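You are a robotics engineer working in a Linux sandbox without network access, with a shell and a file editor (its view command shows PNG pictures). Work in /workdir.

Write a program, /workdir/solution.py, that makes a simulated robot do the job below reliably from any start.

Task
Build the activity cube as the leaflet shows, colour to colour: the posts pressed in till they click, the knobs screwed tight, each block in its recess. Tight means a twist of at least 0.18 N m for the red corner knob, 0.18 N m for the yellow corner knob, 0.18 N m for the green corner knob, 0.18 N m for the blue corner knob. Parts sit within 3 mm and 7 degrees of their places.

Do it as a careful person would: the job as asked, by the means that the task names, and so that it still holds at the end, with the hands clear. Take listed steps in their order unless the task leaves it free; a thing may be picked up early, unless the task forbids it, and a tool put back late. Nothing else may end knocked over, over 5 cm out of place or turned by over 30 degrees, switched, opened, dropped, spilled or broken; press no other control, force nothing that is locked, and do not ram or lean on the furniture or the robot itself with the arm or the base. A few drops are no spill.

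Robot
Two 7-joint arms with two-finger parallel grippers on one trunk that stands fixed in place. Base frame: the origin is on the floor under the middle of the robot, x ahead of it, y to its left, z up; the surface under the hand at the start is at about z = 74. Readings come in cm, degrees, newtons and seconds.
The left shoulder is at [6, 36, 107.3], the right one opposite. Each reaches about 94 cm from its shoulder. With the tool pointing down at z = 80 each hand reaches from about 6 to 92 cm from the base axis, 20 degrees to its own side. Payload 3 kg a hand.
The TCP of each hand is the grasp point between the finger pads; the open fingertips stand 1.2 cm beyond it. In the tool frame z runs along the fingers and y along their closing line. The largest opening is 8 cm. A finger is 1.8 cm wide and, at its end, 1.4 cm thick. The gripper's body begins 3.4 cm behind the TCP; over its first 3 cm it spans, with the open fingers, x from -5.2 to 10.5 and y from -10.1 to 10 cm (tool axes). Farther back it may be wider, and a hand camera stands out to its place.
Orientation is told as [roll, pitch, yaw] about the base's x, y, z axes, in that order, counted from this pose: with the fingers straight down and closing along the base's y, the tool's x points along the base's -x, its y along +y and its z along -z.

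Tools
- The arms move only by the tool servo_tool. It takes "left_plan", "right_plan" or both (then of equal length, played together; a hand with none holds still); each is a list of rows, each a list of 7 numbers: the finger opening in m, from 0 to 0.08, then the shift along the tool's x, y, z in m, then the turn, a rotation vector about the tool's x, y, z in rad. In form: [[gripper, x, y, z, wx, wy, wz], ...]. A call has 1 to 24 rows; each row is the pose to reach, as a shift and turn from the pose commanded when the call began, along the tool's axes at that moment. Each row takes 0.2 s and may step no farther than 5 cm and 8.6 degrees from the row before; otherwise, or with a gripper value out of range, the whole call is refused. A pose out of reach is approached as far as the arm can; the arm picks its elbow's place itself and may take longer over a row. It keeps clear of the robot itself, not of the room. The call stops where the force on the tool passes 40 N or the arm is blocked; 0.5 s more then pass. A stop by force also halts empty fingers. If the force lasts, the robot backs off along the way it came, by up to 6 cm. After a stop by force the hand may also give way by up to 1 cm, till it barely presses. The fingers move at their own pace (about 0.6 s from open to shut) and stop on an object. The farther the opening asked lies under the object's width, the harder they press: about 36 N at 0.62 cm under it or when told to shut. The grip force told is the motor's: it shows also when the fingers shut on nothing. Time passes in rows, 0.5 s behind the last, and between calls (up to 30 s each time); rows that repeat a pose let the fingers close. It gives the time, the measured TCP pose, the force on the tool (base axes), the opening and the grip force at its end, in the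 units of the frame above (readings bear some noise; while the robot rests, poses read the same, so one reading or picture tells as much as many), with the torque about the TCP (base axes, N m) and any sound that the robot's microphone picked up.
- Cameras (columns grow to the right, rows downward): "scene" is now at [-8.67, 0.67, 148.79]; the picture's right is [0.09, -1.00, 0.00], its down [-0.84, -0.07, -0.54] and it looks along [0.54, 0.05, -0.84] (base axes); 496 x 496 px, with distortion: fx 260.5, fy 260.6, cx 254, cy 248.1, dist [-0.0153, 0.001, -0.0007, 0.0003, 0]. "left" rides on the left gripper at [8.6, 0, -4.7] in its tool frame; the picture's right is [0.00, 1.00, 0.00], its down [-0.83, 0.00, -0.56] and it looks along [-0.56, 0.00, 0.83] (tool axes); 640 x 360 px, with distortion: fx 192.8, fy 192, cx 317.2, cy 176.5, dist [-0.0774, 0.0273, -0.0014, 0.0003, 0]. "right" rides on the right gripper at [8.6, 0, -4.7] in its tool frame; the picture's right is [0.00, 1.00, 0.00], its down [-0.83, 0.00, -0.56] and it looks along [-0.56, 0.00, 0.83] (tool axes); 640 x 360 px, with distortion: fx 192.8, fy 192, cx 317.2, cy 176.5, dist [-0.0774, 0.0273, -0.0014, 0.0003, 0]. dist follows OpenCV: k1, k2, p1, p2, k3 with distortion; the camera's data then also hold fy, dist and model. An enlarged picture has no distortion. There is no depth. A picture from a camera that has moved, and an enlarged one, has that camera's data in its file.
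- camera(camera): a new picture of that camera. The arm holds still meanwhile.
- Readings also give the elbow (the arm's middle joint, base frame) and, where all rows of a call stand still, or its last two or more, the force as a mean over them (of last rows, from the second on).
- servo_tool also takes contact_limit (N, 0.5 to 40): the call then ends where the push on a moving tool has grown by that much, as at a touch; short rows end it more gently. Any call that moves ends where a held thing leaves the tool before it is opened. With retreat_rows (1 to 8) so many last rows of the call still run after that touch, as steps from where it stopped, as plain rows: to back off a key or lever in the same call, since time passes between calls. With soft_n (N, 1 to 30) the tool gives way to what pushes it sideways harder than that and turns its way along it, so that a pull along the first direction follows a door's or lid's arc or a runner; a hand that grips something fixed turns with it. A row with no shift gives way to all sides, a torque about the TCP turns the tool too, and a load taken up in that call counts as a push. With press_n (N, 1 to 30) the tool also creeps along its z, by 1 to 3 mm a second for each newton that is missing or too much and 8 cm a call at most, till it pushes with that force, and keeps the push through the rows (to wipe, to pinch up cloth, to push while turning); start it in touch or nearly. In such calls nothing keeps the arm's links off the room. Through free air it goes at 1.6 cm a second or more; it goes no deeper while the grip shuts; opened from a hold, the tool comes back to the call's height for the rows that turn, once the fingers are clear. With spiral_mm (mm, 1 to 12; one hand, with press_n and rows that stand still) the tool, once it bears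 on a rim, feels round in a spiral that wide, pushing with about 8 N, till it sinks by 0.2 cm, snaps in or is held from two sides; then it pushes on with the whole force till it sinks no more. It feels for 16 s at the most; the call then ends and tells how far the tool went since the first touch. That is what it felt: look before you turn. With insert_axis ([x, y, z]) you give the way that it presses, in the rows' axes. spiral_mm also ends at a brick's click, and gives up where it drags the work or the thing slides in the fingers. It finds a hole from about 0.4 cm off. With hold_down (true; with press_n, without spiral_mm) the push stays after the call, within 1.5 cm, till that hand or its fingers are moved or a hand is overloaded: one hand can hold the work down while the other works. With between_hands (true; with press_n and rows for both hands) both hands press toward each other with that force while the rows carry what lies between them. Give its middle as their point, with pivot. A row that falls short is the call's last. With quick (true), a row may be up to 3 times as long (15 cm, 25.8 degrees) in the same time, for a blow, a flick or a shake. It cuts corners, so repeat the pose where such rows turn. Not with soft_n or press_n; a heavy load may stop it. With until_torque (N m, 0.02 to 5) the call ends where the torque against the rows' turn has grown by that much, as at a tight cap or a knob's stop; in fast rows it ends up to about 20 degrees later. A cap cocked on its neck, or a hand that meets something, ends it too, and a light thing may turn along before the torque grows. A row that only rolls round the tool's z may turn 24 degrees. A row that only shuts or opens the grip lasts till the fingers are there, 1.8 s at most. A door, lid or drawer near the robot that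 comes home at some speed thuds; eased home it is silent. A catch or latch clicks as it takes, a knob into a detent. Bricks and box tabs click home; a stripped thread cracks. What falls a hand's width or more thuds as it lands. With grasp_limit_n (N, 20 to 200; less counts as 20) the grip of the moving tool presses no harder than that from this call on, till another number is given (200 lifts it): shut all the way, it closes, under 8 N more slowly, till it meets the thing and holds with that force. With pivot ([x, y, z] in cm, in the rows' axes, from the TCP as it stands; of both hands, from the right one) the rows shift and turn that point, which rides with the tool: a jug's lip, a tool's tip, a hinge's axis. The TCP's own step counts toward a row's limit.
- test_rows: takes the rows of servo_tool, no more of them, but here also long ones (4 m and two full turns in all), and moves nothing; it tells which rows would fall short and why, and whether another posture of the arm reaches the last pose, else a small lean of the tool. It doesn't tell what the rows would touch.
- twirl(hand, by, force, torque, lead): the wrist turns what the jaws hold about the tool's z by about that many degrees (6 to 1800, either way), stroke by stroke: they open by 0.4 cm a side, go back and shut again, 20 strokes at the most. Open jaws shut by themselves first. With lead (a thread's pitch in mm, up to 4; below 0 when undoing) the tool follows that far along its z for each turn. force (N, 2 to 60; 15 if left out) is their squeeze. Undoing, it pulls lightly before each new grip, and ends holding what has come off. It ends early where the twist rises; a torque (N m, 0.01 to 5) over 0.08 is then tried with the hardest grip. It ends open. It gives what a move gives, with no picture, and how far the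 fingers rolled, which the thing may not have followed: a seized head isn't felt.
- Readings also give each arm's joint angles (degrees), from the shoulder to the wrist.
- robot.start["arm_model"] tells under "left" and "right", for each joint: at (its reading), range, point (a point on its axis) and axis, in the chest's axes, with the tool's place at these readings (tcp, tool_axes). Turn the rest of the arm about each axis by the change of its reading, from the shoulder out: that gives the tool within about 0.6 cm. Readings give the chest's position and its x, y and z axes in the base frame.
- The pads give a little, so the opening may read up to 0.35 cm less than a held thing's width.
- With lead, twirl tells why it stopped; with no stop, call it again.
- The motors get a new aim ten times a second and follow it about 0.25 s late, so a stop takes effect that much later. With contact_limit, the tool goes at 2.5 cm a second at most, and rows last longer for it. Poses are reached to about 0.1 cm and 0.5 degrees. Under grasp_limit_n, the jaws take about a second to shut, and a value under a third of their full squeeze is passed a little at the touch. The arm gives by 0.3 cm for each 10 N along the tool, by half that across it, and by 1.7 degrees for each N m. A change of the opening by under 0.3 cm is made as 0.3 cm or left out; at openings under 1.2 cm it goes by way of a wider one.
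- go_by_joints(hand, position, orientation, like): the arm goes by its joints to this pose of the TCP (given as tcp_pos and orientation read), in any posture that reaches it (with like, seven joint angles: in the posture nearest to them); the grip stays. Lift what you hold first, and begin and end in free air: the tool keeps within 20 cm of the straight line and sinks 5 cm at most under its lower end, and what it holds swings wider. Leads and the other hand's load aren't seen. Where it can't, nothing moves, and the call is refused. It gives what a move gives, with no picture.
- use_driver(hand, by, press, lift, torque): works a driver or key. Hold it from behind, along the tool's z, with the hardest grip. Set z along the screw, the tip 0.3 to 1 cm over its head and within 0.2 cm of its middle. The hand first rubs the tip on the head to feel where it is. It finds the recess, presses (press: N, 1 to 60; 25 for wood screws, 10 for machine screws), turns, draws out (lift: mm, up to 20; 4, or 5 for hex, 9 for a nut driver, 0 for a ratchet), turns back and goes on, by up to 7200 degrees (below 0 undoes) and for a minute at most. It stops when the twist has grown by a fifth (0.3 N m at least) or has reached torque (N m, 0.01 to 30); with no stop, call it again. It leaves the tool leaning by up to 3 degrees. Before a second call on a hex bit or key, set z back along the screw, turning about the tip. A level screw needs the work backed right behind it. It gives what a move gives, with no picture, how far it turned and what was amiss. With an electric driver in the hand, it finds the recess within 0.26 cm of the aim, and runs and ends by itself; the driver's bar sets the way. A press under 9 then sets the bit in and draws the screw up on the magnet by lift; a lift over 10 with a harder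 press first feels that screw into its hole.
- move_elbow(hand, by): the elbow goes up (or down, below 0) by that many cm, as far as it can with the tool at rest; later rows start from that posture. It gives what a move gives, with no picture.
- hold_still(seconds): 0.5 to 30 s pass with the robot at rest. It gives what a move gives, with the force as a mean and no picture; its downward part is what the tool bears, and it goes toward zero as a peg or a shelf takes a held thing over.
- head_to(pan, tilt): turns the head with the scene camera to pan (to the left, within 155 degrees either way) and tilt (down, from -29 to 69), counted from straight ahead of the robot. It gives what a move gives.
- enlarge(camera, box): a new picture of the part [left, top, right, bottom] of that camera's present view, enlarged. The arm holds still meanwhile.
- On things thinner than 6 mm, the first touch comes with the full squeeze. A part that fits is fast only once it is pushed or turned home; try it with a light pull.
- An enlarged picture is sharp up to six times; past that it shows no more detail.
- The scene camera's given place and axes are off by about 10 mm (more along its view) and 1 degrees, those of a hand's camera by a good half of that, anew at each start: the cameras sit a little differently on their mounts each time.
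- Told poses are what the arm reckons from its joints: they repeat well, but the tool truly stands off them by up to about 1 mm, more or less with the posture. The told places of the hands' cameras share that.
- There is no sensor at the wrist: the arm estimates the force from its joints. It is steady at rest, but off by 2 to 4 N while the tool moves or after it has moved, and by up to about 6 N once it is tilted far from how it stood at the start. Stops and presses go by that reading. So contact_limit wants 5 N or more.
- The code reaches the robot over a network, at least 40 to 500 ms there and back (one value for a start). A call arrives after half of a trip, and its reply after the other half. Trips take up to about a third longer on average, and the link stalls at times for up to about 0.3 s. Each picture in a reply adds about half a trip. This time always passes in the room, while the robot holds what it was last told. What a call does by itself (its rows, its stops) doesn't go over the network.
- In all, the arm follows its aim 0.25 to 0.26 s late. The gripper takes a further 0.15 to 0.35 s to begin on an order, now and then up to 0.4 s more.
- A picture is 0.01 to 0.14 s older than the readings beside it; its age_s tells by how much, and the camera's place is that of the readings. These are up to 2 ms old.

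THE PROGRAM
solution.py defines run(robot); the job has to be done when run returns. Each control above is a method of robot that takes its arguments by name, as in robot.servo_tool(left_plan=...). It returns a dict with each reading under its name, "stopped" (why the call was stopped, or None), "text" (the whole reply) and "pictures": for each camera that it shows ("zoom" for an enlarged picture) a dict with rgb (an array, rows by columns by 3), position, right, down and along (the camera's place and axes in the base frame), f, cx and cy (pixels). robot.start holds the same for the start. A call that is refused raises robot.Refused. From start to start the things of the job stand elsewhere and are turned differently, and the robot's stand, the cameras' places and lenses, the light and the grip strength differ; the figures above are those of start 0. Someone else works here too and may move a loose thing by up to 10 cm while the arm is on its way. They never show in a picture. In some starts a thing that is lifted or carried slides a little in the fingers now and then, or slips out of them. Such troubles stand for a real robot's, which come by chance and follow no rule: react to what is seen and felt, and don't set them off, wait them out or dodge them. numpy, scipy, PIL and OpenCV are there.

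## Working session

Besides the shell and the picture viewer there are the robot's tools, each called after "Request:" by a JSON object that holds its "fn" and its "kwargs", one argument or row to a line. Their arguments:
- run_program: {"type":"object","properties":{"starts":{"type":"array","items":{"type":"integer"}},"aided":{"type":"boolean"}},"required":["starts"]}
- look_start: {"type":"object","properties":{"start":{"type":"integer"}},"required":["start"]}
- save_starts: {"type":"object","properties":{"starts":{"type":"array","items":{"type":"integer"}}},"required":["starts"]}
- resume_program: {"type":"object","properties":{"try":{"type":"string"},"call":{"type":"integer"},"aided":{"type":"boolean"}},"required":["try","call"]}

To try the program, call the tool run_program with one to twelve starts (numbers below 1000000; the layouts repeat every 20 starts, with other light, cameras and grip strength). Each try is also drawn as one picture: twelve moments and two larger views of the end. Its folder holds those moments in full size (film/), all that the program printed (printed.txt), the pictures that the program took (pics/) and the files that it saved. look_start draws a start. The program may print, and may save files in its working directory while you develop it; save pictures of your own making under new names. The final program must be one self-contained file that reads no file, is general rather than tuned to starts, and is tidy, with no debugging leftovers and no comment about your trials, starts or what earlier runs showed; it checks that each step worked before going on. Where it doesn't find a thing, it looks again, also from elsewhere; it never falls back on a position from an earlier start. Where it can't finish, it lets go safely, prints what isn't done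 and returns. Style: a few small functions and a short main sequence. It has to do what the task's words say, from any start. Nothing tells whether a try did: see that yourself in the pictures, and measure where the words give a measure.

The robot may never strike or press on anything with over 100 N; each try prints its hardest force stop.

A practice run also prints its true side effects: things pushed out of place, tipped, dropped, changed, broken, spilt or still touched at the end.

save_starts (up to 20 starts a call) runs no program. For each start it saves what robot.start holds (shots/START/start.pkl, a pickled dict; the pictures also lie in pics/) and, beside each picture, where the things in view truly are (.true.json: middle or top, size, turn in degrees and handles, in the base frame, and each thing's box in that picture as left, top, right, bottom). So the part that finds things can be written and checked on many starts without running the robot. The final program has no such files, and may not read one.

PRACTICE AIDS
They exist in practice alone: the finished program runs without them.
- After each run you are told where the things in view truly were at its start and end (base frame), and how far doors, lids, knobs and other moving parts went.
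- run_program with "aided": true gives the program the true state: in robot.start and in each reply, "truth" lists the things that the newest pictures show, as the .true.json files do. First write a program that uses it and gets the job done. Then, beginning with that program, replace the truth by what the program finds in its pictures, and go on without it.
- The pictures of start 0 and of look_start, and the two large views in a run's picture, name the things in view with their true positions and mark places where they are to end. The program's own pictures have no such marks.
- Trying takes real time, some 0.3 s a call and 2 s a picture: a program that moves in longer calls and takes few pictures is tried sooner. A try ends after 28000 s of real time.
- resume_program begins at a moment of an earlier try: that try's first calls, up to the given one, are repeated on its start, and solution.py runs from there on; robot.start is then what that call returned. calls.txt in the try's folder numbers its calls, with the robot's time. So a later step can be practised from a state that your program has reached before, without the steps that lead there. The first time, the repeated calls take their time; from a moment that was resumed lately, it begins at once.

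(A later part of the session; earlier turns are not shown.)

View /workdir/my/a.png

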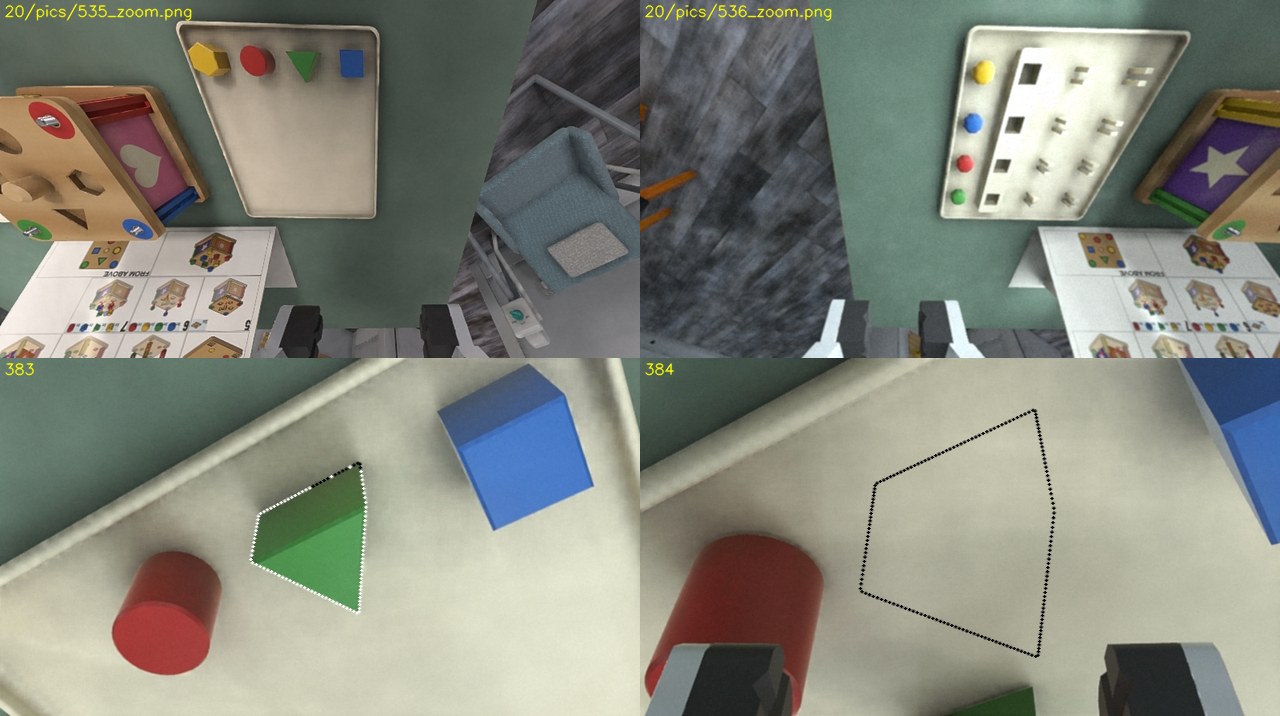

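```bash
cd /workdir && ls && cat solution.py && wc -l cube.py
```

```text
__pycache__
arm.py
cal1.py
cal2.py
cube.py
dbg.py
dev.py
exp.py
faults.py
lg.sh
lib0.py
meas.py
mont.py
my
pics
runs
shots
show.py
solution.py
start0
t1.py
t2.py
vis.py
import sys; sys.path.insert(0,'/workdir')
from faults import run
916 cube.py
```

```bash
cd /workdir && sed -n 1,480p cube.py
```

```text
"""Builds the activity cube: posts, panels, lid, knobs and blocks, in the leaflet's order.

Every part is a few coloured convex bodies. It is found roughly by the head camera, then exactly by laying its
outline on the pictures of the hand that takes it. Lengths are in cm, angles in degrees, poses are 4 x 4.
"""
from contextlib import suppress

import cv2
import numpy as np
from numpy.linalg import inv, norm
from scipy.ndimage import gaussian_filter1d
from scipy.optimize import least_squares
from scipy.spatial import ConvexHull
from scipy.spatial.transform import Rotation


class Setback(Exception):
    """A step did not work; it may be tried again."""


def require(condition, trouble):
    if not condition:
        raise Setback(trouble)


# ---------------------------------------------------------------- poses

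def frame(x=0.0, y=0.0, z=0.0, yaw=0.0, pitch=0.0, roll=0.0):
    pose = np.eye(4)
    pose[:3, :3] = Rotation.from_euler("xyz", [roll, pitch, yaw], degrees=True).as_matrix()
    pose[:3, 3] = x, y, z
    return pose


def tool(*place, **named):
    """A tool pose; without turns the fingers point down and close along y."""
    return frame(*place, **named) @ np.diag([-1.0, 1.0, -1.0, 1.0])


def nudge(step):
    """The pose of a shift and a rotation vector."""
    pose = frame(*step[:3])
    pose[:3, :3] = Rotation.from_rotvec(step[3:6], degrees=True).as_matrix()
    return pose


def step_of(pose):
    return np.r_[pose[:3, 3], Rotation.from_matrix(pose[:3, :3]).as_rotvec(degrees=True)]


def carry(pose, points):
    return np.asarray(points, float) @ pose[:3, :3].T + pose[:3, 3]


def yaw_of(pose):
    return np.degrees(np.arctan2(-pose[0, 1], pose[1, 1]))


def wrap(angle, period=360.0):
    return (angle + period / 2) % period - period / 2


# ---------------------------------------------------------------- shapes: lists of (colour, convex body)

TABLE, TRAY = 74.0, 74.4
CORNERS = {"blue": (1, 1), "green": (1, -1), "yellow": (-1, -1), "red": (-1, 1)}
HUES = {"red": (2, 16), "orange": (24, 11), "wood": (36, 12), "yellow": (50, 10), "green": (118, 22),
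        "teal": (176, 15), "blue": (218, 15), "purple": (263, 17), "pink": (334, 17)}


def ring(sides, radius, z, turn=0.0, at=(0.0, 0.0)):
    angle = np.radians(turn + np.arange(sides) * 360 / sides)
    return np.c_[at[0] + radius * np.cos(angle), at[1] + radius * np.sin(angle), np.full(sides, z)]


def prism(sides, levels, turn=0.0):
    return np.vstack([ring(sides, radius, z, turn) for z, radius in levels])


def box(xs, ys, zs):
    return np.array([[x, y, z] for x in xs for y in ys for z in zs], float)


def plate(height, spacing, radius):
    """The base or the lid: a wooden slab with a coloured disc near each corner."""
    slab = np.vstack([ring(16, 1.2, z, at=7.6 * np.array(s)) for s in CORNERS.values() for z in (0, height)])
    return [(c, ring(32, radius, height, at=spacing * np.array(s))) for c, s in CORNERS.items()] + [("wood", slab)]


def moved(shape, pose):
    return [(colour, carry(pose, body)) for colour, body in shape]


def bodies(shape, pose):
    return [carry(pose, body) for _, body in shape]


def flat(body):
    return np.linalg.matrix_rank(body - body[0], 1e-6) < 3


def blocked(eye, points, body):
    """Which points lie in or behind the convex body, seen from the eye."""
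    if flat(body):
        return np.zeros(len(points), bool)
    planes = ConvexHull(body).equations
    start = planes[:, :3] @ eye + planes[:, 3] + 0.03
    rate = (points - eye) @ planes[:, :3].T
    cut = -start / np.where(np.abs(rate) < 1e-9, 1e-9, rate)
    return np.where(rate < 0, cut, 0).max(1) < np.where(rate >= 0, cut, 1).min(1).clip(None, 1)


# ---------------------------------------------------------------- seeing

def camera_pose(picture):
    pose = frame(*picture["position"])
    axes = np.array([picture["right"], picture["down"], picture["along"]]).T
    pose[:3, :3] = Rotation.from_matrix(axes).as_matrix()
    return pose


class View:
    """An enlarged picture, with its camera's pose corrected by `fix`."""

    def __init__(self, picture, fix):
        self.rgb = picture["rgb"].astype(np.float32)
        self.told = camera_pose(picture)
        self.pose = self.told @ fix
        self.f, self.centre = picture["f"], np.array([picture["cx"], picture["cy"]]) - 0.5
        self.hsv = cv2.cvtColor(cv2.GaussianBlur(self.rgb, (0, 0), 0.8) / 255, cv2.COLOR_RGB2HSV)
        self.tints = {}

    def project(self, points, pose=None):
        local = carry(inv(self.pose if pose is None else pose), points)
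        depth = np.maximum(local[..., 2], 0.5)
        return self.centre + self.f * local[..., :2] / depth[..., None], depth

    def ground(self, pixels, z):
        rays = np.c_[(pixels - self.centre) / self.f, np.ones(len(pixels))] @ self.pose[:3, :3].T
        return self.pose[:3, 3] + rays * ((z - self.pose[2, 3]) / np.minimum(rays[:, 2:], -1e-3))

    def tint(self, colour):
        """How much each pixel is of this colour, 0 to 1."""
        if colour not in self.tints:
            hue, spread = HUES[colour]
            near = np.exp(-0.5 * (wrap(self.hsv[..., 0] - hue) / spread) ** 4)
            strength = self.hsv[..., 1] if colour != "wood" else np.minimum(self.hsv[..., 1], 2.4 - 3 * self.hsv[..., 1])
            self.tints[colour] = np.float32(near * strength.clip(0) * np.clip(self.hsv[..., 2] * 8, 0, 1))
        return self.tints[colour]

    def shows(self, pixels, margin=2):
        return np.all((pixels > margin) & (pixels < np.array(self.rgb.shape[1::-1]) - 1 - margin), axis=-1)


def zoom_on(robot, camera, lens, local, margin):
    """An enlarged picture of these points (in the camera's axes), with a margin round them."""
    rays = np.vstack([(local[:, :2] + d) / np.maximum(local[:, 2:], 2) for d in (-margin, margin)]).clip(-1.8, 1.8)
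    square = (rays ** 2).sum(1, keepdims=True).clip(0, 2)
    bent = rays * (1 + lens["dist"][0] * square + lens["dist"][1] * square ** 2)
    size = np.array(lens["rgb"].shape[1::-1])
    pixels = (bent * lens["f"] + [lens["cx"], lens["cy"]]).clip(0, size)
    half = size * np.clip((np.ptp(pixels, axis=0) / size).max(), 1 / 6, 0.9) / 2
    middle = np.clip((pixels.min(0) + pixels.max(0)) / 2, half, size - half)
    window = np.r_[middle - half, middle + half].round().astype(int).tolist()
    return robot.enlarge(camera=camera, box=window)["pictures"]["zoom"]


def sample(image, pixels):
    pixels = pixels.astype(np.float32)
    return cv2.remap(image, pixels[..., 0], pixels[..., 1], cv2.INTER_LINEAR, borderMode=cv2.BORDER_REPLICATE)


def hull_of(view, points):
    pixels = view.project(points)[0]
    return pixels, cv2.convexHull(pixels.astype(np.float32), returnPoints=False)[:, 0]


def covered(polygon, pixels):
    edges = np.roll(polygon, -1, 0) - polygon
    to = pixels[:, None] - polygon
    return np.all(edges[:, 0] * to[..., 1] - edges[:, 1] * to[..., 0] > 0, axis=1)


def facing(view, shape, pose):
    """The shape without the flat faces that are seen edge-on or hidden by its own colourless bodies."""
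    eye = carry(inv(pose), view.pose[:3, 3])

    def shown(face):
        middle = face.mean(0)
        steep = abs(np.linalg.svd(face - middle)[2][2] @ (eye - middle)) > 0.12 * norm(eye - middle)
        return steep and not any(blocked(eye, middle[None], body)[0] for colour, body in shape if colour is None)

    return [(colour, body) for colour, body in shape if not flat(body) or shown(body)]


def outline(view, shape, pose, hidden):
    """For each body: its colour, points on its visible outline, their outward directions, pixels and weights."""
    shape = facing(view, shape, pose)
    placed = bodies(shape, pose)
    hulls = [hull_of(view, body) for body in placed]
    for k, (colour, body) in enumerate(shape):
        if colour is None:
            continue
        pixels, order = hulls[k]
        points, normals, weights = [], [], []
        for a, b in zip(order, np.roll(order, -1)):
            edge = pixels[b] - pixels[a]
            length = norm(edge) + 1e-9
            count = int(np.clip(length / 4, 1, 60))
            points.append(body[a] + (np.arange(count)[:, None] + 0.5) / count * (body[b] - body[a]))
            normals.append(np.tile([edge[1] / length, -edge[0] / length], (count, 1)))
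            weights += [min(1, 4 / count)] * count
        points, normals, weights = np.vstack(points), np.vstack(normals), np.array(weights)
        at, depth = view.project(carry(pose, points))
        keep = view.shows(at, 5) & (depth > 2)
        for other, (corners, around) in enumerate(hulls):
            if other != k and shape[other][0] == colour:
                keep &= ~covered(corners[around], at + 3 * normals) & ~covered(corners[around], at + 0.4 * normals)
        for other in [b for b, (tone, _) in zip(placed, shape) if tone != colour] + list(hidden):
            if keep.any():
                keep[keep] = ~blocked(view.pose[:3, 3], carry(pose, points[keep]), other)
        if keep.any():
            yield colour, points[keep], normals[keep], at[keep], weights[keep]


def trace(view, shape, pose, reach, hidden=()):
    """Where the picture shows the outline, within `reach` cm: rows of model point, normal, pixel, found, weight."""
    marks = [np.zeros((0, 9))]
    for colour, points, normals, at, weights in outline(view, shape, pose, hidden):
        span = int(np.clip(reach * view.f / view.project(carry(pose, points))[1].mean(), 3, 80))
        steps = np.arange(-span - 4, span + 5)
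        tint = sample(view.tint(colour), at[:, None] + steps[:, None] * normals[:, None])
        drop = -gaussian_filter1d(tint, 1.0, axis=1, order=1)[:, 4:-4]
        best = (drop * np.exp(-0.5 * (steps[4:-4] / span) ** 2)).argmax(1)
        rows = np.arange(len(best))
        inner, outer = tint[rows, best + 1], tint[rows, best + 7]
        found = (inner - outer > 0.12) & (outer < 0.65 * inner)
        at = at + (best - span)[:, None] * normals
        for _ in range(3):
            strip = sample(view.rgb, at[:, None] + np.arange(-3, 4.1, 0.5)[:, None] * normals[:, None])
            inside, outside = strip[:, :2].mean(1), strip[:, -3:].mean(1) + 1
            own = inside - outside * ((inside * outside).sum(1) / (outside ** 2).sum(1))[:, None]
            share = np.einsum("nkc,nc->nk", strip[:, 1:12], own) / ((own ** 2).sum(1)[:, None] + 1)
            at = at + (0.5 * np.clip(share, 0, 1).sum(1) - 2.75)[:, None] * normals
        marks.append(np.c_[points, normals, at, found, weights])
    return np.vstack(marks)


def misfit(view, marks, pose, camera=None):
    """How far each mark lies off the model's outline, in cm."""
    pixels, depth = view.project(carry(pose, marks[:, :3]), camera)
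    return ((pixels - marks[:, 5:7]) * marks[:, 3:5]).sum(1) * depth / view.f


def adjust(errors, weights, slack, scale):
    """Robust least squares; `slack` is how far each unknown may be expected to go, 0 for not at all."""
    slack = np.asarray(slack, float)
    free = slack > 0

    def spread(x):
        full = np.zeros(len(slack))
        full[free] = x * slack[free]
        return full

    def cost(x):
        e = errors(spread(x)) / scale
        return np.r_[np.sign(e) * np.sqrt(np.log1p(e * e) * weights * min(1, 60 / weights.sum())), x]

    return spread(least_squares(cost, np.zeros(free.sum()), max_nfev=30).x)


STANDING = (1, 1, 0, 0, 0, 20)


def fit(view, shape, guess, slack=STANDING, hidden=(), reach=0.6):
    """The pose that lays the shape's outline on the picture, and the share of the outline that agrees."""
    pose = guess
    for span in (reach, reach / 2, 0.15, 0.1):
        marks = trace(view, shape, pose, span, hidden)
        good = marks[marks[:, 7] > 0]
        if len(good) < 12:
            return guess, 0.0
        step = adjust(lambda x: misfit(view, good, guess @ nudge(x)) + x[6], good[:, 8], (*slack, 0.02), span / 4)
        pose = guess @ nudge(step)
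    close = 0.03 + view.project(pose[:3, 3])[1] / view.f
    return pose, float(good[np.abs(misfit(view, good, pose) + step[6]) < close, 8].sum() / marks[:, 8].sum())


def search(view, shape, guess, radius, turn):
    """Rough poses within `radius` and `turn` of the guess, with their scores, by correlation in a top view."""
    points = np.vstack(bodies([b for b in shape if b[0]], guess))
    colours = {colour for colour, _ in shape} - {None, "wood"}
    extent = norm(points[:, :2] - guess[:2, 3], axis=1).max()
    cell, z = (0.2 if extent * radius < 50 else 0.4), points[:, 2].mean()
    count = int(turn / min(15, 50 / extent))
    poses = [frame(*guess[:3, 3], yaw) @ frame(*-guess[:3, 3]) @ guess for yaw in np.linspace(-turn, turn, 2 * count + 1)]
    shadows = [[(colour, view.ground(view.project(carry(pose, body))[0], z)[:, :2] - guess[:2, 3])
                for colour, body in facing(view, shape, pose) if colour in colours] for pose in poses]
    half = int(min(25, max([1] + [np.abs(corners).max() for shadow in shadows for _, corners in shadow])) / cell) + 6
    span = int(radius / cell)
    line = np.arange(-half - span, half + span + 1) * cell
    grid = np.stack([*np.meshgrid(line + guess[0, 3], line + guess[1, 3]), np.full((len(line),) * 2, z)], -1)
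    pixels = view.project(grid)[0]
    tops = {c: np.float32(np.minimum(sample(view.tint(c), pixels), 0.6) * view.shows(pixels)) for c in colours}
    scores = np.zeros((len(poses), 2 * span + 1, 2 * span + 1), np.float32)
    for score, shadow in zip(scores, shadows):
        for colour in dict(shadow):
            mask = np.zeros((2 * half + 1,) * 2, np.uint8)
            for tone, corners in shadow:
                if tone == colour:
                    cv2.fillConvexPoly(mask, cv2.convexHull(np.int32((corners / cell + half) * 8)), 1, shift=3)
            rim = cv2.dilate(mask, np.ones((3, 3)), iterations=round(0.8 / cell)) - mask
            template = np.float32(mask / max(1, mask.sum()) - rim / max(1, rim.sum()))
            score += cv2.matchTemplate(tops[colour], template, cv2.TM_CCORR) / len(tops)
    best = scores.max(0)
    for _ in range(3):
        row, column = np.unravel_index(best.argmax(), best.shape)
        yield frame((column - span) * cell, (row - span) * cell) @ poses[scores[:, row, column].argmax()], best[row, column]
        cv2.circle(best, (int(column), int(row)), int(2 / cell), -1.0, -1)


def seek(view, shape, guess, radius, turn, slack=STANDING, hidden=()):
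    """Search, then fit: the pose and the share of its outline that agrees."""
    best = guess, 0.0
    for rough, _ in search(view, shape, guess, radius, turn):
        for yaw in (0, -0.6 * turn, 0.6 * turn):
            if best[1] < 0.8:
                best = max(best, fit(view, shape, rough @ frame(yaw=yaw), slack, hidden), key=lambda found: found[1])
    return best


def likeliest(cameras, shape, period, z, possible):
    """The best pose of the shape anywhere on the table, from one camera for each half of it; or None."""
    found = []
    for camera, side in zip(cameras, (1, -1)):
        view = camera.look([(None, box((26, 84), (0, 52 * side), (TABLE, TABLE + 10)))], frame(), 4)
        for x, y, _ in box((41, 69), (13 * side, 39 * side), (0,)):
            found += [(score, pose, view) for pose, score in search(view, shape, frame(x, y, z), 15, period / 2)
                      if possible(view, pose)]
    best = 0.0, None
    for _, rough, view in sorted(found, key=lambda f: -f[0])[:6]:
        rough, score = next(search(view, shape, rough, 2, min(15, period / 2)))
        pose, share = fit(view, shape, rough)
        if score > 0.06 and possible(view, pose) and score * share > best[0]:
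            best = score * share, pose
    return best[1]


def lift_between(sightings):
    """How much higher than assumed a thing stands, from its poses in two views."""
    (first, one), (second, other) = [(pose[:3, 3], pose[:3, 3] + (0, 0, 1.2) - view.pose[:3, 3])
                                     for view, pose in sightings]
    parallax = one[:2] / one[2] - other[:2] / other[2]
    return parallax @ (second - first)[:2] / (parallax @ parallax)


# ---------------------------------------------------------------- the robot

SHOULDER = np.array([6, 36, 107.3])     # the left one
WRIST_BACK, WRIST_IN = 20.7, 8.8        # from the TCP to the wrist joint: along the fingers, and toward the shoulder
FOLDED = 21.9                           # the wrist comes no nearer to the shoulder
REACH = 77.5                            # from a shoulder, with the fingers down and some room to spare
CLEAR = 90.0                            # over the top of everything but the leaflet
HAND = np.vstack([box((-3.2, 3.2), np.linspace(-10, 10, 5), (-3.4,)), box((-5.2, 7, 10.5), (-4, 4), (-3.4,))])


class Head:
    """The scene camera, which overlooks the table."""

    def __init__(self, robot):
        self.robot, self.fix = robot, np.eye(4)
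        robot.head_to(pan=0, tilt=50)
        self.lens = robot.camera(camera="scene")["pictures"]["scene"]
        self.told = camera_pose(self.lens)

    def look(self, shape, pose, margin):
        local = carry(inv(self.told), np.vstack(bodies(shape, pose)))
        return View(zoom_on(self.robot, "scene", self.lens, local, margin), self.fix)

    def agree(self, seen, true):
        """Corrects the camera's pose by one thing whose pose is known better."""
        self.fix = inv(self.told) @ true @ inv(seen) @ self.told @ self.fix


class Arm:
    """One arm with its gripper and camera."""

    def __init__(self, robot, side):
        self.robot, self.side, self.reply = robot, side, robot.start
        self.sign = 1 if side == "left" else -1
        self.easy_yaw = -50 * self.sign
        self.opening, self.holding, self.parked, self.clicked = 8.0, None, False, False
        self.lens = robot.start["pictures"][side]
        self.mount, self.fix = inv(self.pose) @ camera_pose(self.lens), np.eye(4)

    @property
    def pose(self):
        return tool(*self.reply[self.side + "_tcp_pos"], *self.reply[self.side + "_orientation"][::-1])

    @property
    def width(self):
        return self.reply[self.side + "_width"]

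    def call(self, name, **arguments):
        try:
            self.reply, self.parked = getattr(self.robot, name)(**arguments), False
        except self.robot.Refused as refusal:
            raise Setback(f"the robot refused a move: {refusal}") from None
        self.clicked |= "snap" in self.reply["text"]
        stopped = self.reply["stopped"] or ""
        if self.holding and ("left the tool" in stopped or self.width < self.holding - 0.45):
            self.holding = None
            raise Setback("it slipped out of the fingers")
        return stopped

    def play(self, steps, **options):
        rows = [[self.opening / 100, *(s[:3] / 100), *np.radians(s[3:])] for s in steps]
        return self.call("servo_tool", **{self.side + "_plan": np.array(rows).tolist()}, **options)

    def leaned(self, pose):
        """The pose, leaned outward about the TCP where the arm could not fold tightly enough for it."""
        offset = pose[:3, 3] - SHOULDER * (1, self.sign, 1)
        hinge = np.array([-offset[1], offset[0], 0]) / norm(offset[:2])
        for lean in np.arange(0, 25, 0.5):
            turn = Rotation.from_rotvec(lean * hinge, degrees=True)
            along = turn.apply(pose[:3, 2])
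            if norm(offset - WRIST_BACK * along + WRIST_IN * np.cross(hinge, along)) > FOLDED:
                break
        return nudge([*pose[:3, 3], *lean * hinge]) @ frame(*-pose[:3, 3]) @ pose

    def go(self, target, stride=4.0, rest=2, **options):
        """Straight to the pose. Only a move with a contact limit may end early; then it tells so."""
        target = self.leaned(target)
        for _ in range(8):
            step = step_of(inv(self.pose) @ target)
            count = int(max(1, np.ceil(norm(step[:3]) / stride), np.ceil(norm(step[3:]) / 8)))
            stopped = self.play([step * min(1, (k + 1) / count) for k in range(count + rest)][:24], **options)
            require(not stopped or "contact_limit" in options, "the arm was stopped on its way: " + stopped)
            if stopped or count + rest <= 24:
                break
        require(stopped or norm(target[:3, 3] - self.pose[:3, 3]) < 3, "the place is out of reach")
        return bool(stopped)

    def settle(self, target, tip):
        """Goes to the pose and corrects till the point `tip` of the tool is there."""
        self.go(target)
        for _ in range(3):
            off = carry(target, tip) - carry(self.pose, tip)
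            if norm(off[:2]) < 0.04:
                return
            self.go(frame(*0.8 * off) @ self.pose)
        require(norm(off) < 0.3, "the place is out of reach")

    def lower(self, by, stride, limit):
        """Down till it touches something; tells whether it did."""
        return self.go(frame(z=-by) @ self.pose, stride, rest=1, contact_limit=limit)

    def rise(self, height):
        if self.pose[2, 3] < height - 0.5:
            self.go(frame(z=height - self.pose[2, 3]) @ self.pose, 0.7 if self.holding else 4, rest=0)

    def travel(self, target, height):
        """Up to the height, across, and down to the pose, turning the wrist the way it has room."""
        self.rise(height)
        if abs(wrap(yaw_of(self.pose) - self.easy_yaw) - wrap(yaw_of(target) - self.easy_yaw)) > 170:
            self.go(tool(*self.pose[:3, 3], self.easy_yaw), rest=0)
        if target[2, 3] < height - 0.5:
            self.go(frame(z=height - target[2, 3]) @ target, rest=0)
        self.go(target)

    def park(self):
        """Out of the head camera's way, and back to the upright posture that the arm drifts from as it works."""
        if not self.parked:
            place = [42, 45 * self.sign, 105]
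            self.travel(tool(*place), 100)
            with suppress(Setback):
                self.call("go_by_joints", hand=self.side, position=place, orientation=[0, 0, 0],
                          like=[14 * self.sign, -30, 0, 152, 0, 58, 14 * self.sign])
        self.parked = True
```

```bash
cd /workdir && sed -n 480,1000p cube.py
```

```text
    def grip(self, opening, **options):
        self.opening, self.holding = opening, None
        return self.play([np.zeros(6)] * 4, **options)

    def take(self, width):
        self.grip(0)
        require(abs(self.width - width) < 0.3, "the fingers did not close on it")
        self.holding, self.clicked = width, False

    def insert(self, held, there, depth, play, spiral=3):
        """Lowers the held thing into its place, feeling round if it meets the rim; tells whether it went home."""
        def gap():
            return (inv(there) @ self.pose @ held)[2, 3]

        self.settle(there @ frame(z=depth + 0.4) @ inv(held), held[:3, 3])
        touched = self.lower(gap() + 0.8, 0.12, 8)
        for feeling in ({}, {"spiral_mm": spiral}):
            if gap() > play:
                self.play([np.zeros(6)] * 5, press_n=8, **feeling)
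                if play < gap() < depth - 0.8:
                    self.lower(gap() + 0.8, 0.12, 8)
        return touched and -0.6 < gap() < play

    def fingers(self):
        """Room round both fingers, where no outline can be trusted."""
        inner = self.width / 2 - 0.1
        return [carry(self.pose, box((-1.05, 1.05), (s * inner, s * (inner + 1.8)), (-4, 1.35))) for s in (-1, 1)]

    def look(self, shape, pose, margin=1.0):
        local = carry(inv(self.pose @ self.mount @ self.fix), np.vstack(bodies(shape, pose)))
        return View(zoom_on(self.robot, self.side, self.lens, local, margin), self.fix)

    def calibrate(self, shape, pose):
        """Finds how the camera really sits on the hand from views of a thing that lies still; returns its pose."""
        seen = []
        for x, y, height, yaw in ((-3, 0, 27, 0), (-1, 9, 17, 0), (-1, -8, 17, 0), (-1, 0, 17, 70), (-7, 0, 17, 0),
                                  (1, 2, 17, -90), (-8, 2, 25, -90), (0, 0, 22, -170), (0, 0, 22, -45)):
            self.go(tool(pose[0, 3] + x, pose[1, 3] + y * self.sign, TABLE + height, yaw * self.sign), rest=3)
            view = self.look(shape, pose, 1.5 if seen else 4)
            there, share = seek(view, shape, pose, 5, 10, (1, 1, 1, 2, 2, 5))
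            require(share > 0.4, "the base is not where it was seen")
            pose = pose if seen else frame(*there[:2, 3], TABLE, yaw_of(there))
            marks = trace(view, shape, there, 0.12)
            seen.append((view, marks[marks[:, 7] > 0][::2]))

        def errors(step):
            return np.concatenate([misfit(v, m, pose @ nudge(step[6:]), v.told @ nudge(step[:6])) for v, m in seen])

        weights = np.concatenate([marks[:, 8] for _, marks in seen])
        step = adjust(errors, weights, (3, 3, 3, 6, 6, 6, 3, 3, 0, 0, 0, 10), 0.05)
        require(np.percentile(np.abs(errors(step)), 85) < 0.1, "the views of the base disagree")
        self.fix = nudge(step[:6])
        return pose @ nudge(step[6:])


# ---------------------------------------------------------------- the parts

class Part:
    """shape, grasp: in its own frame, foot at z = 0. seat: in the cube's frame. period: turn that changes nothing."""
    stand_off = (0, 0, 9)       # from the grasp to the first look at it
    last_look = 3.0             # height over the grasp of the last look
    pick_yaw = place_yaw = 0    # of the hand, where nothing is in its way
    drift, swivel = 0.04, 0.3   # how far it may sit shifted across the fingers, and turned about them
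    play = 0.4                  # it is in if it ends no higher over its seat than this
    loose = True                # it waits in no holder, so it may stand on the tray or beside it

    @property
    def waiting(self):
        """Its shape where it waits on the tray."""
        return getattr(self, "stand", self.shape)

    def fasten(self, arm):
        pass

    def added_to(self, model, seat):
        """The cube's model with this part in it."""
        return model + moved(self.shape, seat)


class Post(Part):
    period, width, entry, play, loose = 90, 2.2, 1.2, 0.35, False
    last_look, drift = 5.0, 0
    grasp = tool(z=9.1)

    def __init__(self, colour):
        self.name, self.seat = colour + " post", frame(*6.8 * np.array(CORNERS[colour]), 0.8)
        rib = np.vstack([box((.36, 1.1), (.36, 1.1), (0, 9.13)), box((.52, 1.1), (.52, 1.1), (9.63,))])
        core, foot = box((-.6, .6), (-.6, .6), (0, 9.63)), box((-1.1, 1.1), (-1.1, 1.1), (0, 1.2))
        self.shape = [(colour, body) for body in [rib * (i, j, 1) for i, j in CORNERS.values()] + [core, foot]]
        self.shape.append((None, prism(8, [(9.63, .5), (12.1, .5)])))
        self.stand = [(colour, np.maximum(body, (-9, -9, 2.1))) for colour, body in self.shape[:5]]
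        self.stand += [self.shape[-1], (None, box((-2, 2), (-2, 2), (0, 2.3)))]

    def fasten(self, arm):
        for _ in range(2):
            for push in (12, 17, 22, 26, 30, 30):
                if not arm.clicked:
                    arm.play([np.zeros(6)] * 5, press_n=push)
            if not arm.clicked:
                arm.lower(1.5, 0.07, 40)
            if arm.clicked:
                return
            arm.grip(self.width + 0.8)
            arm.take(self.width)
        raise Setback("it did not click")


class Panel(Part):
    period, width, entry, play, loose = 180, 0.6, 8.5, 0.5, False
    stand_off, pick_yaw, place_yaw = (0, -7, 8), 90, 45
    grasp = tool(z=7.5, yaw=90)

    def __init__(self, colour, x, y):
        self.name, self.seat = colour + " panel", frame(6.8 * x, 6.8 * y, 2.0, 90 * y)
        board = box((-.28, .28), (-6.1, 6.1), (0, 8.4))
        faces = [(colour, box((x,), (-6.07, 6.07), (0.03, 8.37))) for x in (-.28, .28)]
        rims = [("wood", board[side]) for side in (board[:, 2] > 0, board[:, 1] > 0, board[:, 1] < 0)]
        self.shape = faces + rims + [(None, board)]

    def added_to(self, model, seat):
        return model + moved(self.shape[-1:], seat)


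class Lid(Part):
    name, period, width, entry, swivel = "lid", 360, 2.35, 2.4, 3
    grasp, seat = tool(z=3.1), frame(z=10.5)
    shape = plate(1.42, 6.8, 1.745) + [(None, prism(12, [(1.4, 1.2), (4, 1.2)]))]

    def added_to(self, model, seat):
        return moved(self.shape, seat)


class Knob(Part):
    period, width, entry, pick_yaw, play = 45, 2.6, 1.0, 90, 1.1
    grasp = tool(z=1.4)

    def __init__(self, colour):
        self.name, self.seat = colour + " knob", frame(*6.8 * np.array(CORNERS[colour]), 11.92)
        self.shape = [(colour, prism(8, [(0, 1.14), (.22, 1.357), (1.55, 1.357), (1.84, 1.18), (2, .7)], 22.5))]

    def fasten(self, arm):
        """It runs down about six turns; one that binds much sooner sits askew and is begun again."""
        arm.holding, rolled = None, 0
        for torque in (0.3, 0.3, 0.3, 0.3, 0.3, 0.25, 0.25, 0.25, 0.25):
            stopped = arm.call("twirl", hand=arm.side, by=1800, lead=1.25, torque=torque)
            rolled += arm.reply["fingers rolled"]
            if "twist" in stopped and rolled > 1500:
                return
            if "twist" in stopped:
                arm.call("twirl", hand=arm.side, by=-rolled - 90, lead=-1.25)
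                rolled = max(0, rolled - abs(arm.reply["fingers rolled"]))
        raise Setback("it did not get tight")


class Block(Part):
    entry, play = 0.8, 0.3

    def __init__(self, colour, sides, radius, x, y):
        self.name, self.seat, self.period = colour + " block", frame(x, y, 11.12), 360 / sides
        turn, inner = 45 * (sides == 4), radius * np.cos(np.pi / sides)
        bevel = radius * (1 - 0.1 / inner)
        self.shape = [(colour, prism(sides, [(0, bevel), (.1, radius), (2.9, radius), (3, bevel)], turn))]
        if sides == 3:
            self.width, self.grasp = radius + inner, tool((radius - inner) / 2, 0, 2.6, 90)
        else:
            self.width, self.grasp = 2 * inner, tool(z=2.6)
        self.pick_yaw, self.place_yaw = -90, -90 * bool(y)


BASE = plate(2.0, 3.94, 1.11)
PARTS = ([Post(colour) for colour in CORNERS]
         + [Panel("pink", 0, 1), Panel("teal", 1, 0), Panel("purple", 0, -1), Panel("orange", -1, 0), Lid()]
         + [Knob(colour) for colour in CORNERS]
         + [Block("yellow", 6, 1.668, 0, 5), Block("green", 3, 2.086, 4.65, 0),
            Block("blue", 4, 1.904, 0, -5), Block("red", 32, 1.47, -5, 0)])

# ---------------------------------------------------------------- the work

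class Bench:
    """The robot, and what it knows of the cube: its pose and what it looks like so far."""

    def __init__(self, robot):
        self.left, self.right = self.arms = Arm(robot, "left"), Arm(robot, "right")
        self.head = Head(robot)
        self.model, self.cube, self.home = BASE, None, None

    def surveys(self, shape, period, z, possible):
        """Likely poses of the shape, each from new pictures: of the head camera, and of the hands' from the sides."""
        for cameras in ([self.head] * 2, [self.head] * 2, self.arms, [self.head] * 2, self.arms):
            for arm in self.arms:
                arm.park()
            pose = likeliest(cameras, shape, period, z, possible)
            if pose is not None:
                yield pose

    def find_cube(self):
        pose = next(self.surveys(self.model, 360, TABLE, lambda *_: True), None)
        require(pose is not None, "the cube is not to be seen")
        self.cube = pose

    def in_the_open(self, view, pose):
        """Whether what seems to stand there is neither a part of the cube nor a picture on the leaflet behind it."""
        top = np.vstack([body for _, body in self.model])[:, 2].max()
        cube = carry(self.cube, box((-8.8, 8.8), (-8.8, 8.8), (0, top)))
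        x, y = pose[:2, 3] - self.home
        return (x < 13 or abs(y) > 25) and not blocked(view.pose[:3, 3], carry(pose, [[0, 0, 1]]), cube)[0]

    def track(self, arm, hidden=()):
        """Measures the cube with this hand's camera; tells whether it was there."""
        view, hidden = arm.look(self.model, self.cube), arm.fingers() + list(hidden)
        guess = frame(*self.cube[:2, 3], TABLE, yaw_of(self.cube))
        pose, share = fit(view, self.model, guess, (1, 1, 0.05, 0, 0, 5), hidden)
        if share < 0.6:
            pose, share = max((pose, share), seek(view, self.model, guess, 3, 10, hidden=hidden), key=lambda f: f[1])
        if share > 0.45:
            self.cube = pose
        return share > 0.45

    def sight_cube(self, arm):
        """Measures the cube from above with an empty hand, and looks for it first if it has been moved."""
        for _ in range(2):
            (self.left if arm is self.right else self.right).park()
            arm.opening = 8.0
            arm.travel(self.cube @ tool(z=CLEAR + 2.5 - TABLE), CLEAR + 2)
            if self.track(arm):
                return
            self.find_cube()
        raise Setback("the cube cannot be made out")

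    def calibrate(self, arm):
        self.find_cube()
        seen, self.cube = self.cube, arm.calibrate(BASE, self.cube)
        self.head.agree(seen, self.cube)
        self.home = self.cube[:2, 3]

    def overreach(self):
        """How far the cube has to come nearer for both hands to reach all its corners."""
        posts = carry(self.cube, box((-6.8, 6.8), (-6.8, 6.8), (0,)))
        return (posts[:, 0] - 6 - np.sqrt(REACH ** 2 - (posts[:, 1] + 36) ** 2)).max()

    def draw_near(self, arm):
        """Slides the bare base toward the robot, with two fingers behind its far edge."""
        for _ in range(4):
            self.sight_cube(arm)
            if self.overreach() < 0.5:
                return
            behind = frame(*self.cube[:3, 3], wrap(yaw_of(self.cube), 90)) @ tool(10.5, 0, 1.8)
            arm.travel(frame(z=3) @ behind, CLEAR - 5)
            require(not arm.lower(3, 0.5, 10), "something is in the way behind the base")
            pull = self.overreach() + 0.3
            arm.go(frame(-pull - 0.8) @ arm.pose, 0.4, contact_limit=20)
            arm.go(frame(1) @ arm.pose)
            self.cube = frame(-pull) @ self.cube
        raise Setback("the base stays out of reach")

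    def turned(self, part, pose, yaw, avoid_cube=False):
        """The turns of the part that look alike; first those that give the hand this yaw and room beside the cube."""
        def cost(option):
            hand = option @ part.grasp
            gaps = np.abs(carry(inv(self.cube) @ hand, HAND)[:, :2]).max(1) - 8.8
            return abs(wrap(yaw_of(hand) - yaw)) + 100 * avoid_cube * max(0, 1 - gaps.min())

        return sorted((pose @ frame(yaw=a) for a in np.arange(0, 360, max(part.period, 22.5))), key=cost)


def locate(bench, part):
    """The arm that is to take the part, its camera's view of it from above, and the part's pose in that view."""
    empty = []

    def possible(view, pose):
        return bench.in_the_open(view, pose) and all(norm(pose[:2, 3] - place) > 1.5 for place in empty)

    for guess in bench.surveys(part.waiting, part.period, TRAY, possible):
        arm = bench.left if guess[1, 3] > bench.cube[1, 3] else bench.right
        arm.opening = part.width + 1.6
        guess = bench.turned(part, guess, part.pick_yaw, part.loose)[0]
        arm.travel(guess @ part.grasp @ frame(*np.multiply(part.stand_off, (1, -1, -1))), CLEAR + 2)
        view = arm.look(part.waiting, guess, 3)
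        pose, share = seek(view, part.waiting, guess, 3, min(part.period / 2, 60), hidden=arm.fingers())
        if share > 0.5:
            return arm, view, pose
        empty.append(guess[:2, 3])
    raise Setback("it is not to be seen")


def reach_for(arm, part, sighting, pose):
    """Takes a last look from close by and lowers the open fingers round the part; its pose, or None if they bump."""
    hand = pose @ part.grasp
    arm.travel(frame(z=part.last_look) @ hand, arm.pose[2, 3])
    view = arm.look(part.waiting, pose)
    pose, share = fit(view, part.waiting, pose, hidden=arm.fingers())
    require(share > 0.4, "it is no longer where it was")
    lift = lift_between([sighting, (view, pose)])
    if part.loose and 0.25 < abs(lift) < 2.5:
        sight = pose[:3, 3] + (0, 0, 1.2) - view.pose[:3, 3]
        pose, _ = fit(view, part.waiting, frame(*sight * lift / sight[2]) @ pose, hidden=arm.fingers())
    hand = pose @ part.grasp
    arm.settle(frame(z=2.5) @ hand, (0, 0, 0))
    arm.go(hand, 0.4, rest=1, contact_limit=10)
    return pose if abs(arm.pose[2, 3] - hand[2, 3]) < 0.3 else None


def pick(bench, arm, part, sighting):
    """Takes the part that was sighted; returns its pose as it stood and its pose in the hand."""
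    arm.opening, height = part.width + 1.6, arm.pose[2, 3]
    for option in bench.turned(part, sighting[1], part.pick_yaw, part.loose)[:5]:
        pose = reach_for(arm, part, sighting, option)
        if pose is not None:
            off = step_of(inv(arm.pose) @ pose @ part.grasp)
            arm.take(part.width)
            return pose, nudge(off * (1, 0, 1, 0, 1, 0)) @ inv(part.grasp)
        arm.rise(height)
    raise Setback("the fingers find no room beside it")


def in_hand(arm, part, held, doubt):
    """The part's pose in the hand as the hand's camera shows it now; it may have slid down between the fingers."""
    view = arm.look(part.shape, arm.pose @ held, 1.5)
    hand = view.told @ inv(arm.mount)
    slack = (.2, .1, .4, .3, 2, part.swivel) if doubt else (part.drift, .1, .4, .3, 0, part.swivel)
    pose, share = hand, 0.0
    for slide in (0, 0.5, 1, 1.5):
        found = fit(view, moved(part.shape, held), hand @ frame(z=slide), slack, arm.fingers(), 0.5)
        if found[1] > share + 0.04:
            pose, share = found
    require(share > 0.4, "it cannot be made out in the hand")
    return inv(hand) @ pose @ held


def place(bench, arm, part, held):
    """Sets the held part into its seat; returns the seat in the cube's frame."""
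    seat = inv(bench.cube) @ bench.turned(part, bench.cube @ part.seat, part.place_yaw)[0]
    aside = frame(*seat[:2, 3] * 0.6 * isinstance(part, Panel), part.entry + 2.5)
    for attempt in range(3):
        arm.travel(bench.cube @ aside @ seat @ inv(held), CLEAR + part.grasp[2, 3])
        if not isinstance(part, Lid) and not bench.track(arm, bodies(part.shape, arm.pose @ held)):
            bench.find_cube()
            continue
        held = in_hand(arm, part, held, attempt == 1)
        if isinstance(part, Panel):
            arm.go(bench.cube @ seat @ frame(z=part.entry + 2.5) @ inv(held), rest=0)
        if arm.insert(held, bench.cube @ seat, part.entry, part.play, 3 + attempt):
            return seat
    raise Setback("it does not go into its place")


def put_back(arm, part, held, source):
    """Returns the held part to where it was taken, or else sets it down where the hand is."""
    try:
        arm.travel(source @ frame(z=4) @ inv(held), CLEAR + part.grasp[2, 3])
        with suppress(Setback):
            held = in_hand(arm, part, held, False)
        arm.insert(held, source, 2.5, 0.5)
    except Setback:
        if arm.holding:
            arm.lower(arm.pose[2, 3] - TABLE, 0.3, 8)
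    arm.grip(part.width + 1.4)


def astray(bench, arm, part, seat):
    """Looks at the part that was let go. Gives nothing if it sits in its seat, and else the view and its pose."""
    before, bench.model = bench.model, part.added_to(bench.model, seat)
    for height in (6, 10):
        spot = (bench.cube if isinstance(part, Panel) else bench.cube @ seat)[:2, 3]
        level = (bench.cube @ seat @ part.grasp)[2, 3] + height + 2 * isinstance(part, Panel)
        arm.travel(tool(*spot, level, yaw_of(arm.pose)), level)
        bench.track(arm)
        there = bench.cube @ seat
        view = arm.look(part.shape, there, 1.5)
        hidden = arm.fingers() + ([] if isinstance(part, Lid) else bodies(before, bench.cube))
        pose, share = max((fit(view, part.shape, there @ frame(z=z), (.2, .2, .5, 2, 2, 10), hidden)
                           for z in (0, 0.8)), key=lambda found: found[1])
        off = step_of(inv(there) @ pose)
        if share > 0.4 and norm(off[:3]) < part.play + 0.15 and norm(off[3:5]) < 6:
            return None
    bench.model = before
    require(share > 0.4, "it is not in its place")
    return view, frame(*pose[:3, 3], yaw_of(pose))


def install(bench, part):
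    """Finds the part, takes it to its seat and makes sure that it is in."""
    if isinstance(part, Lid):
        bench.sight_cube(bench.left)
    arm, *sighting = locate(bench, part)
    for _ in range(3):
        source, held = pick(bench, arm, part, sighting)
        try:
            seat = place(bench, arm, part, held)
            part.fasten(arm)
        except Setback:
            if arm.holding:
                put_back(arm, part, held, source)
            raise
        arm.grip(part.width + 1.4)
        if isinstance(part, (Post, Knob)):
            bench.model = part.added_to(bench.model, seat)
            return
        sighting = astray(bench, arm, part, seat)
        if not sighting:
            return
    raise Setback("it does not stay in its place")


def persist(bench, step, subject):
    """Does the step, and does it anew after a setback."""
    for attempts_left in (4, 3, 2, 1, 0):
        try:
            return step(subject)
        except Setback as trouble:
            print("Setback:", trouble)
            for arm in bench.arms:
                if not arm.parked:
                    arm.grip(min(8.0, arm.width + 1.4))
            if not attempts_left:
                raise


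def build(bench, todo):
    try:
        if bench.cube is None:
            persist(bench, bench.calibrate, bench.right)
            persist(bench, bench.calibrate, bench.left)
            persist(bench, bench.draw_near, bench.left)
        while todo:
            persist(bench, lambda part: install(bench, part), todo[0])
            todo.pop(0)
    except Setback as trouble:
        print(f"Stopped, as {trouble}. Not done:", ", ".join(part.name for part in todo))
    for arm in bench.arms:
        with suppress(Setback):
            arm.park()


def run(robot):
    build(Bench(robot), list(PARTS))
```

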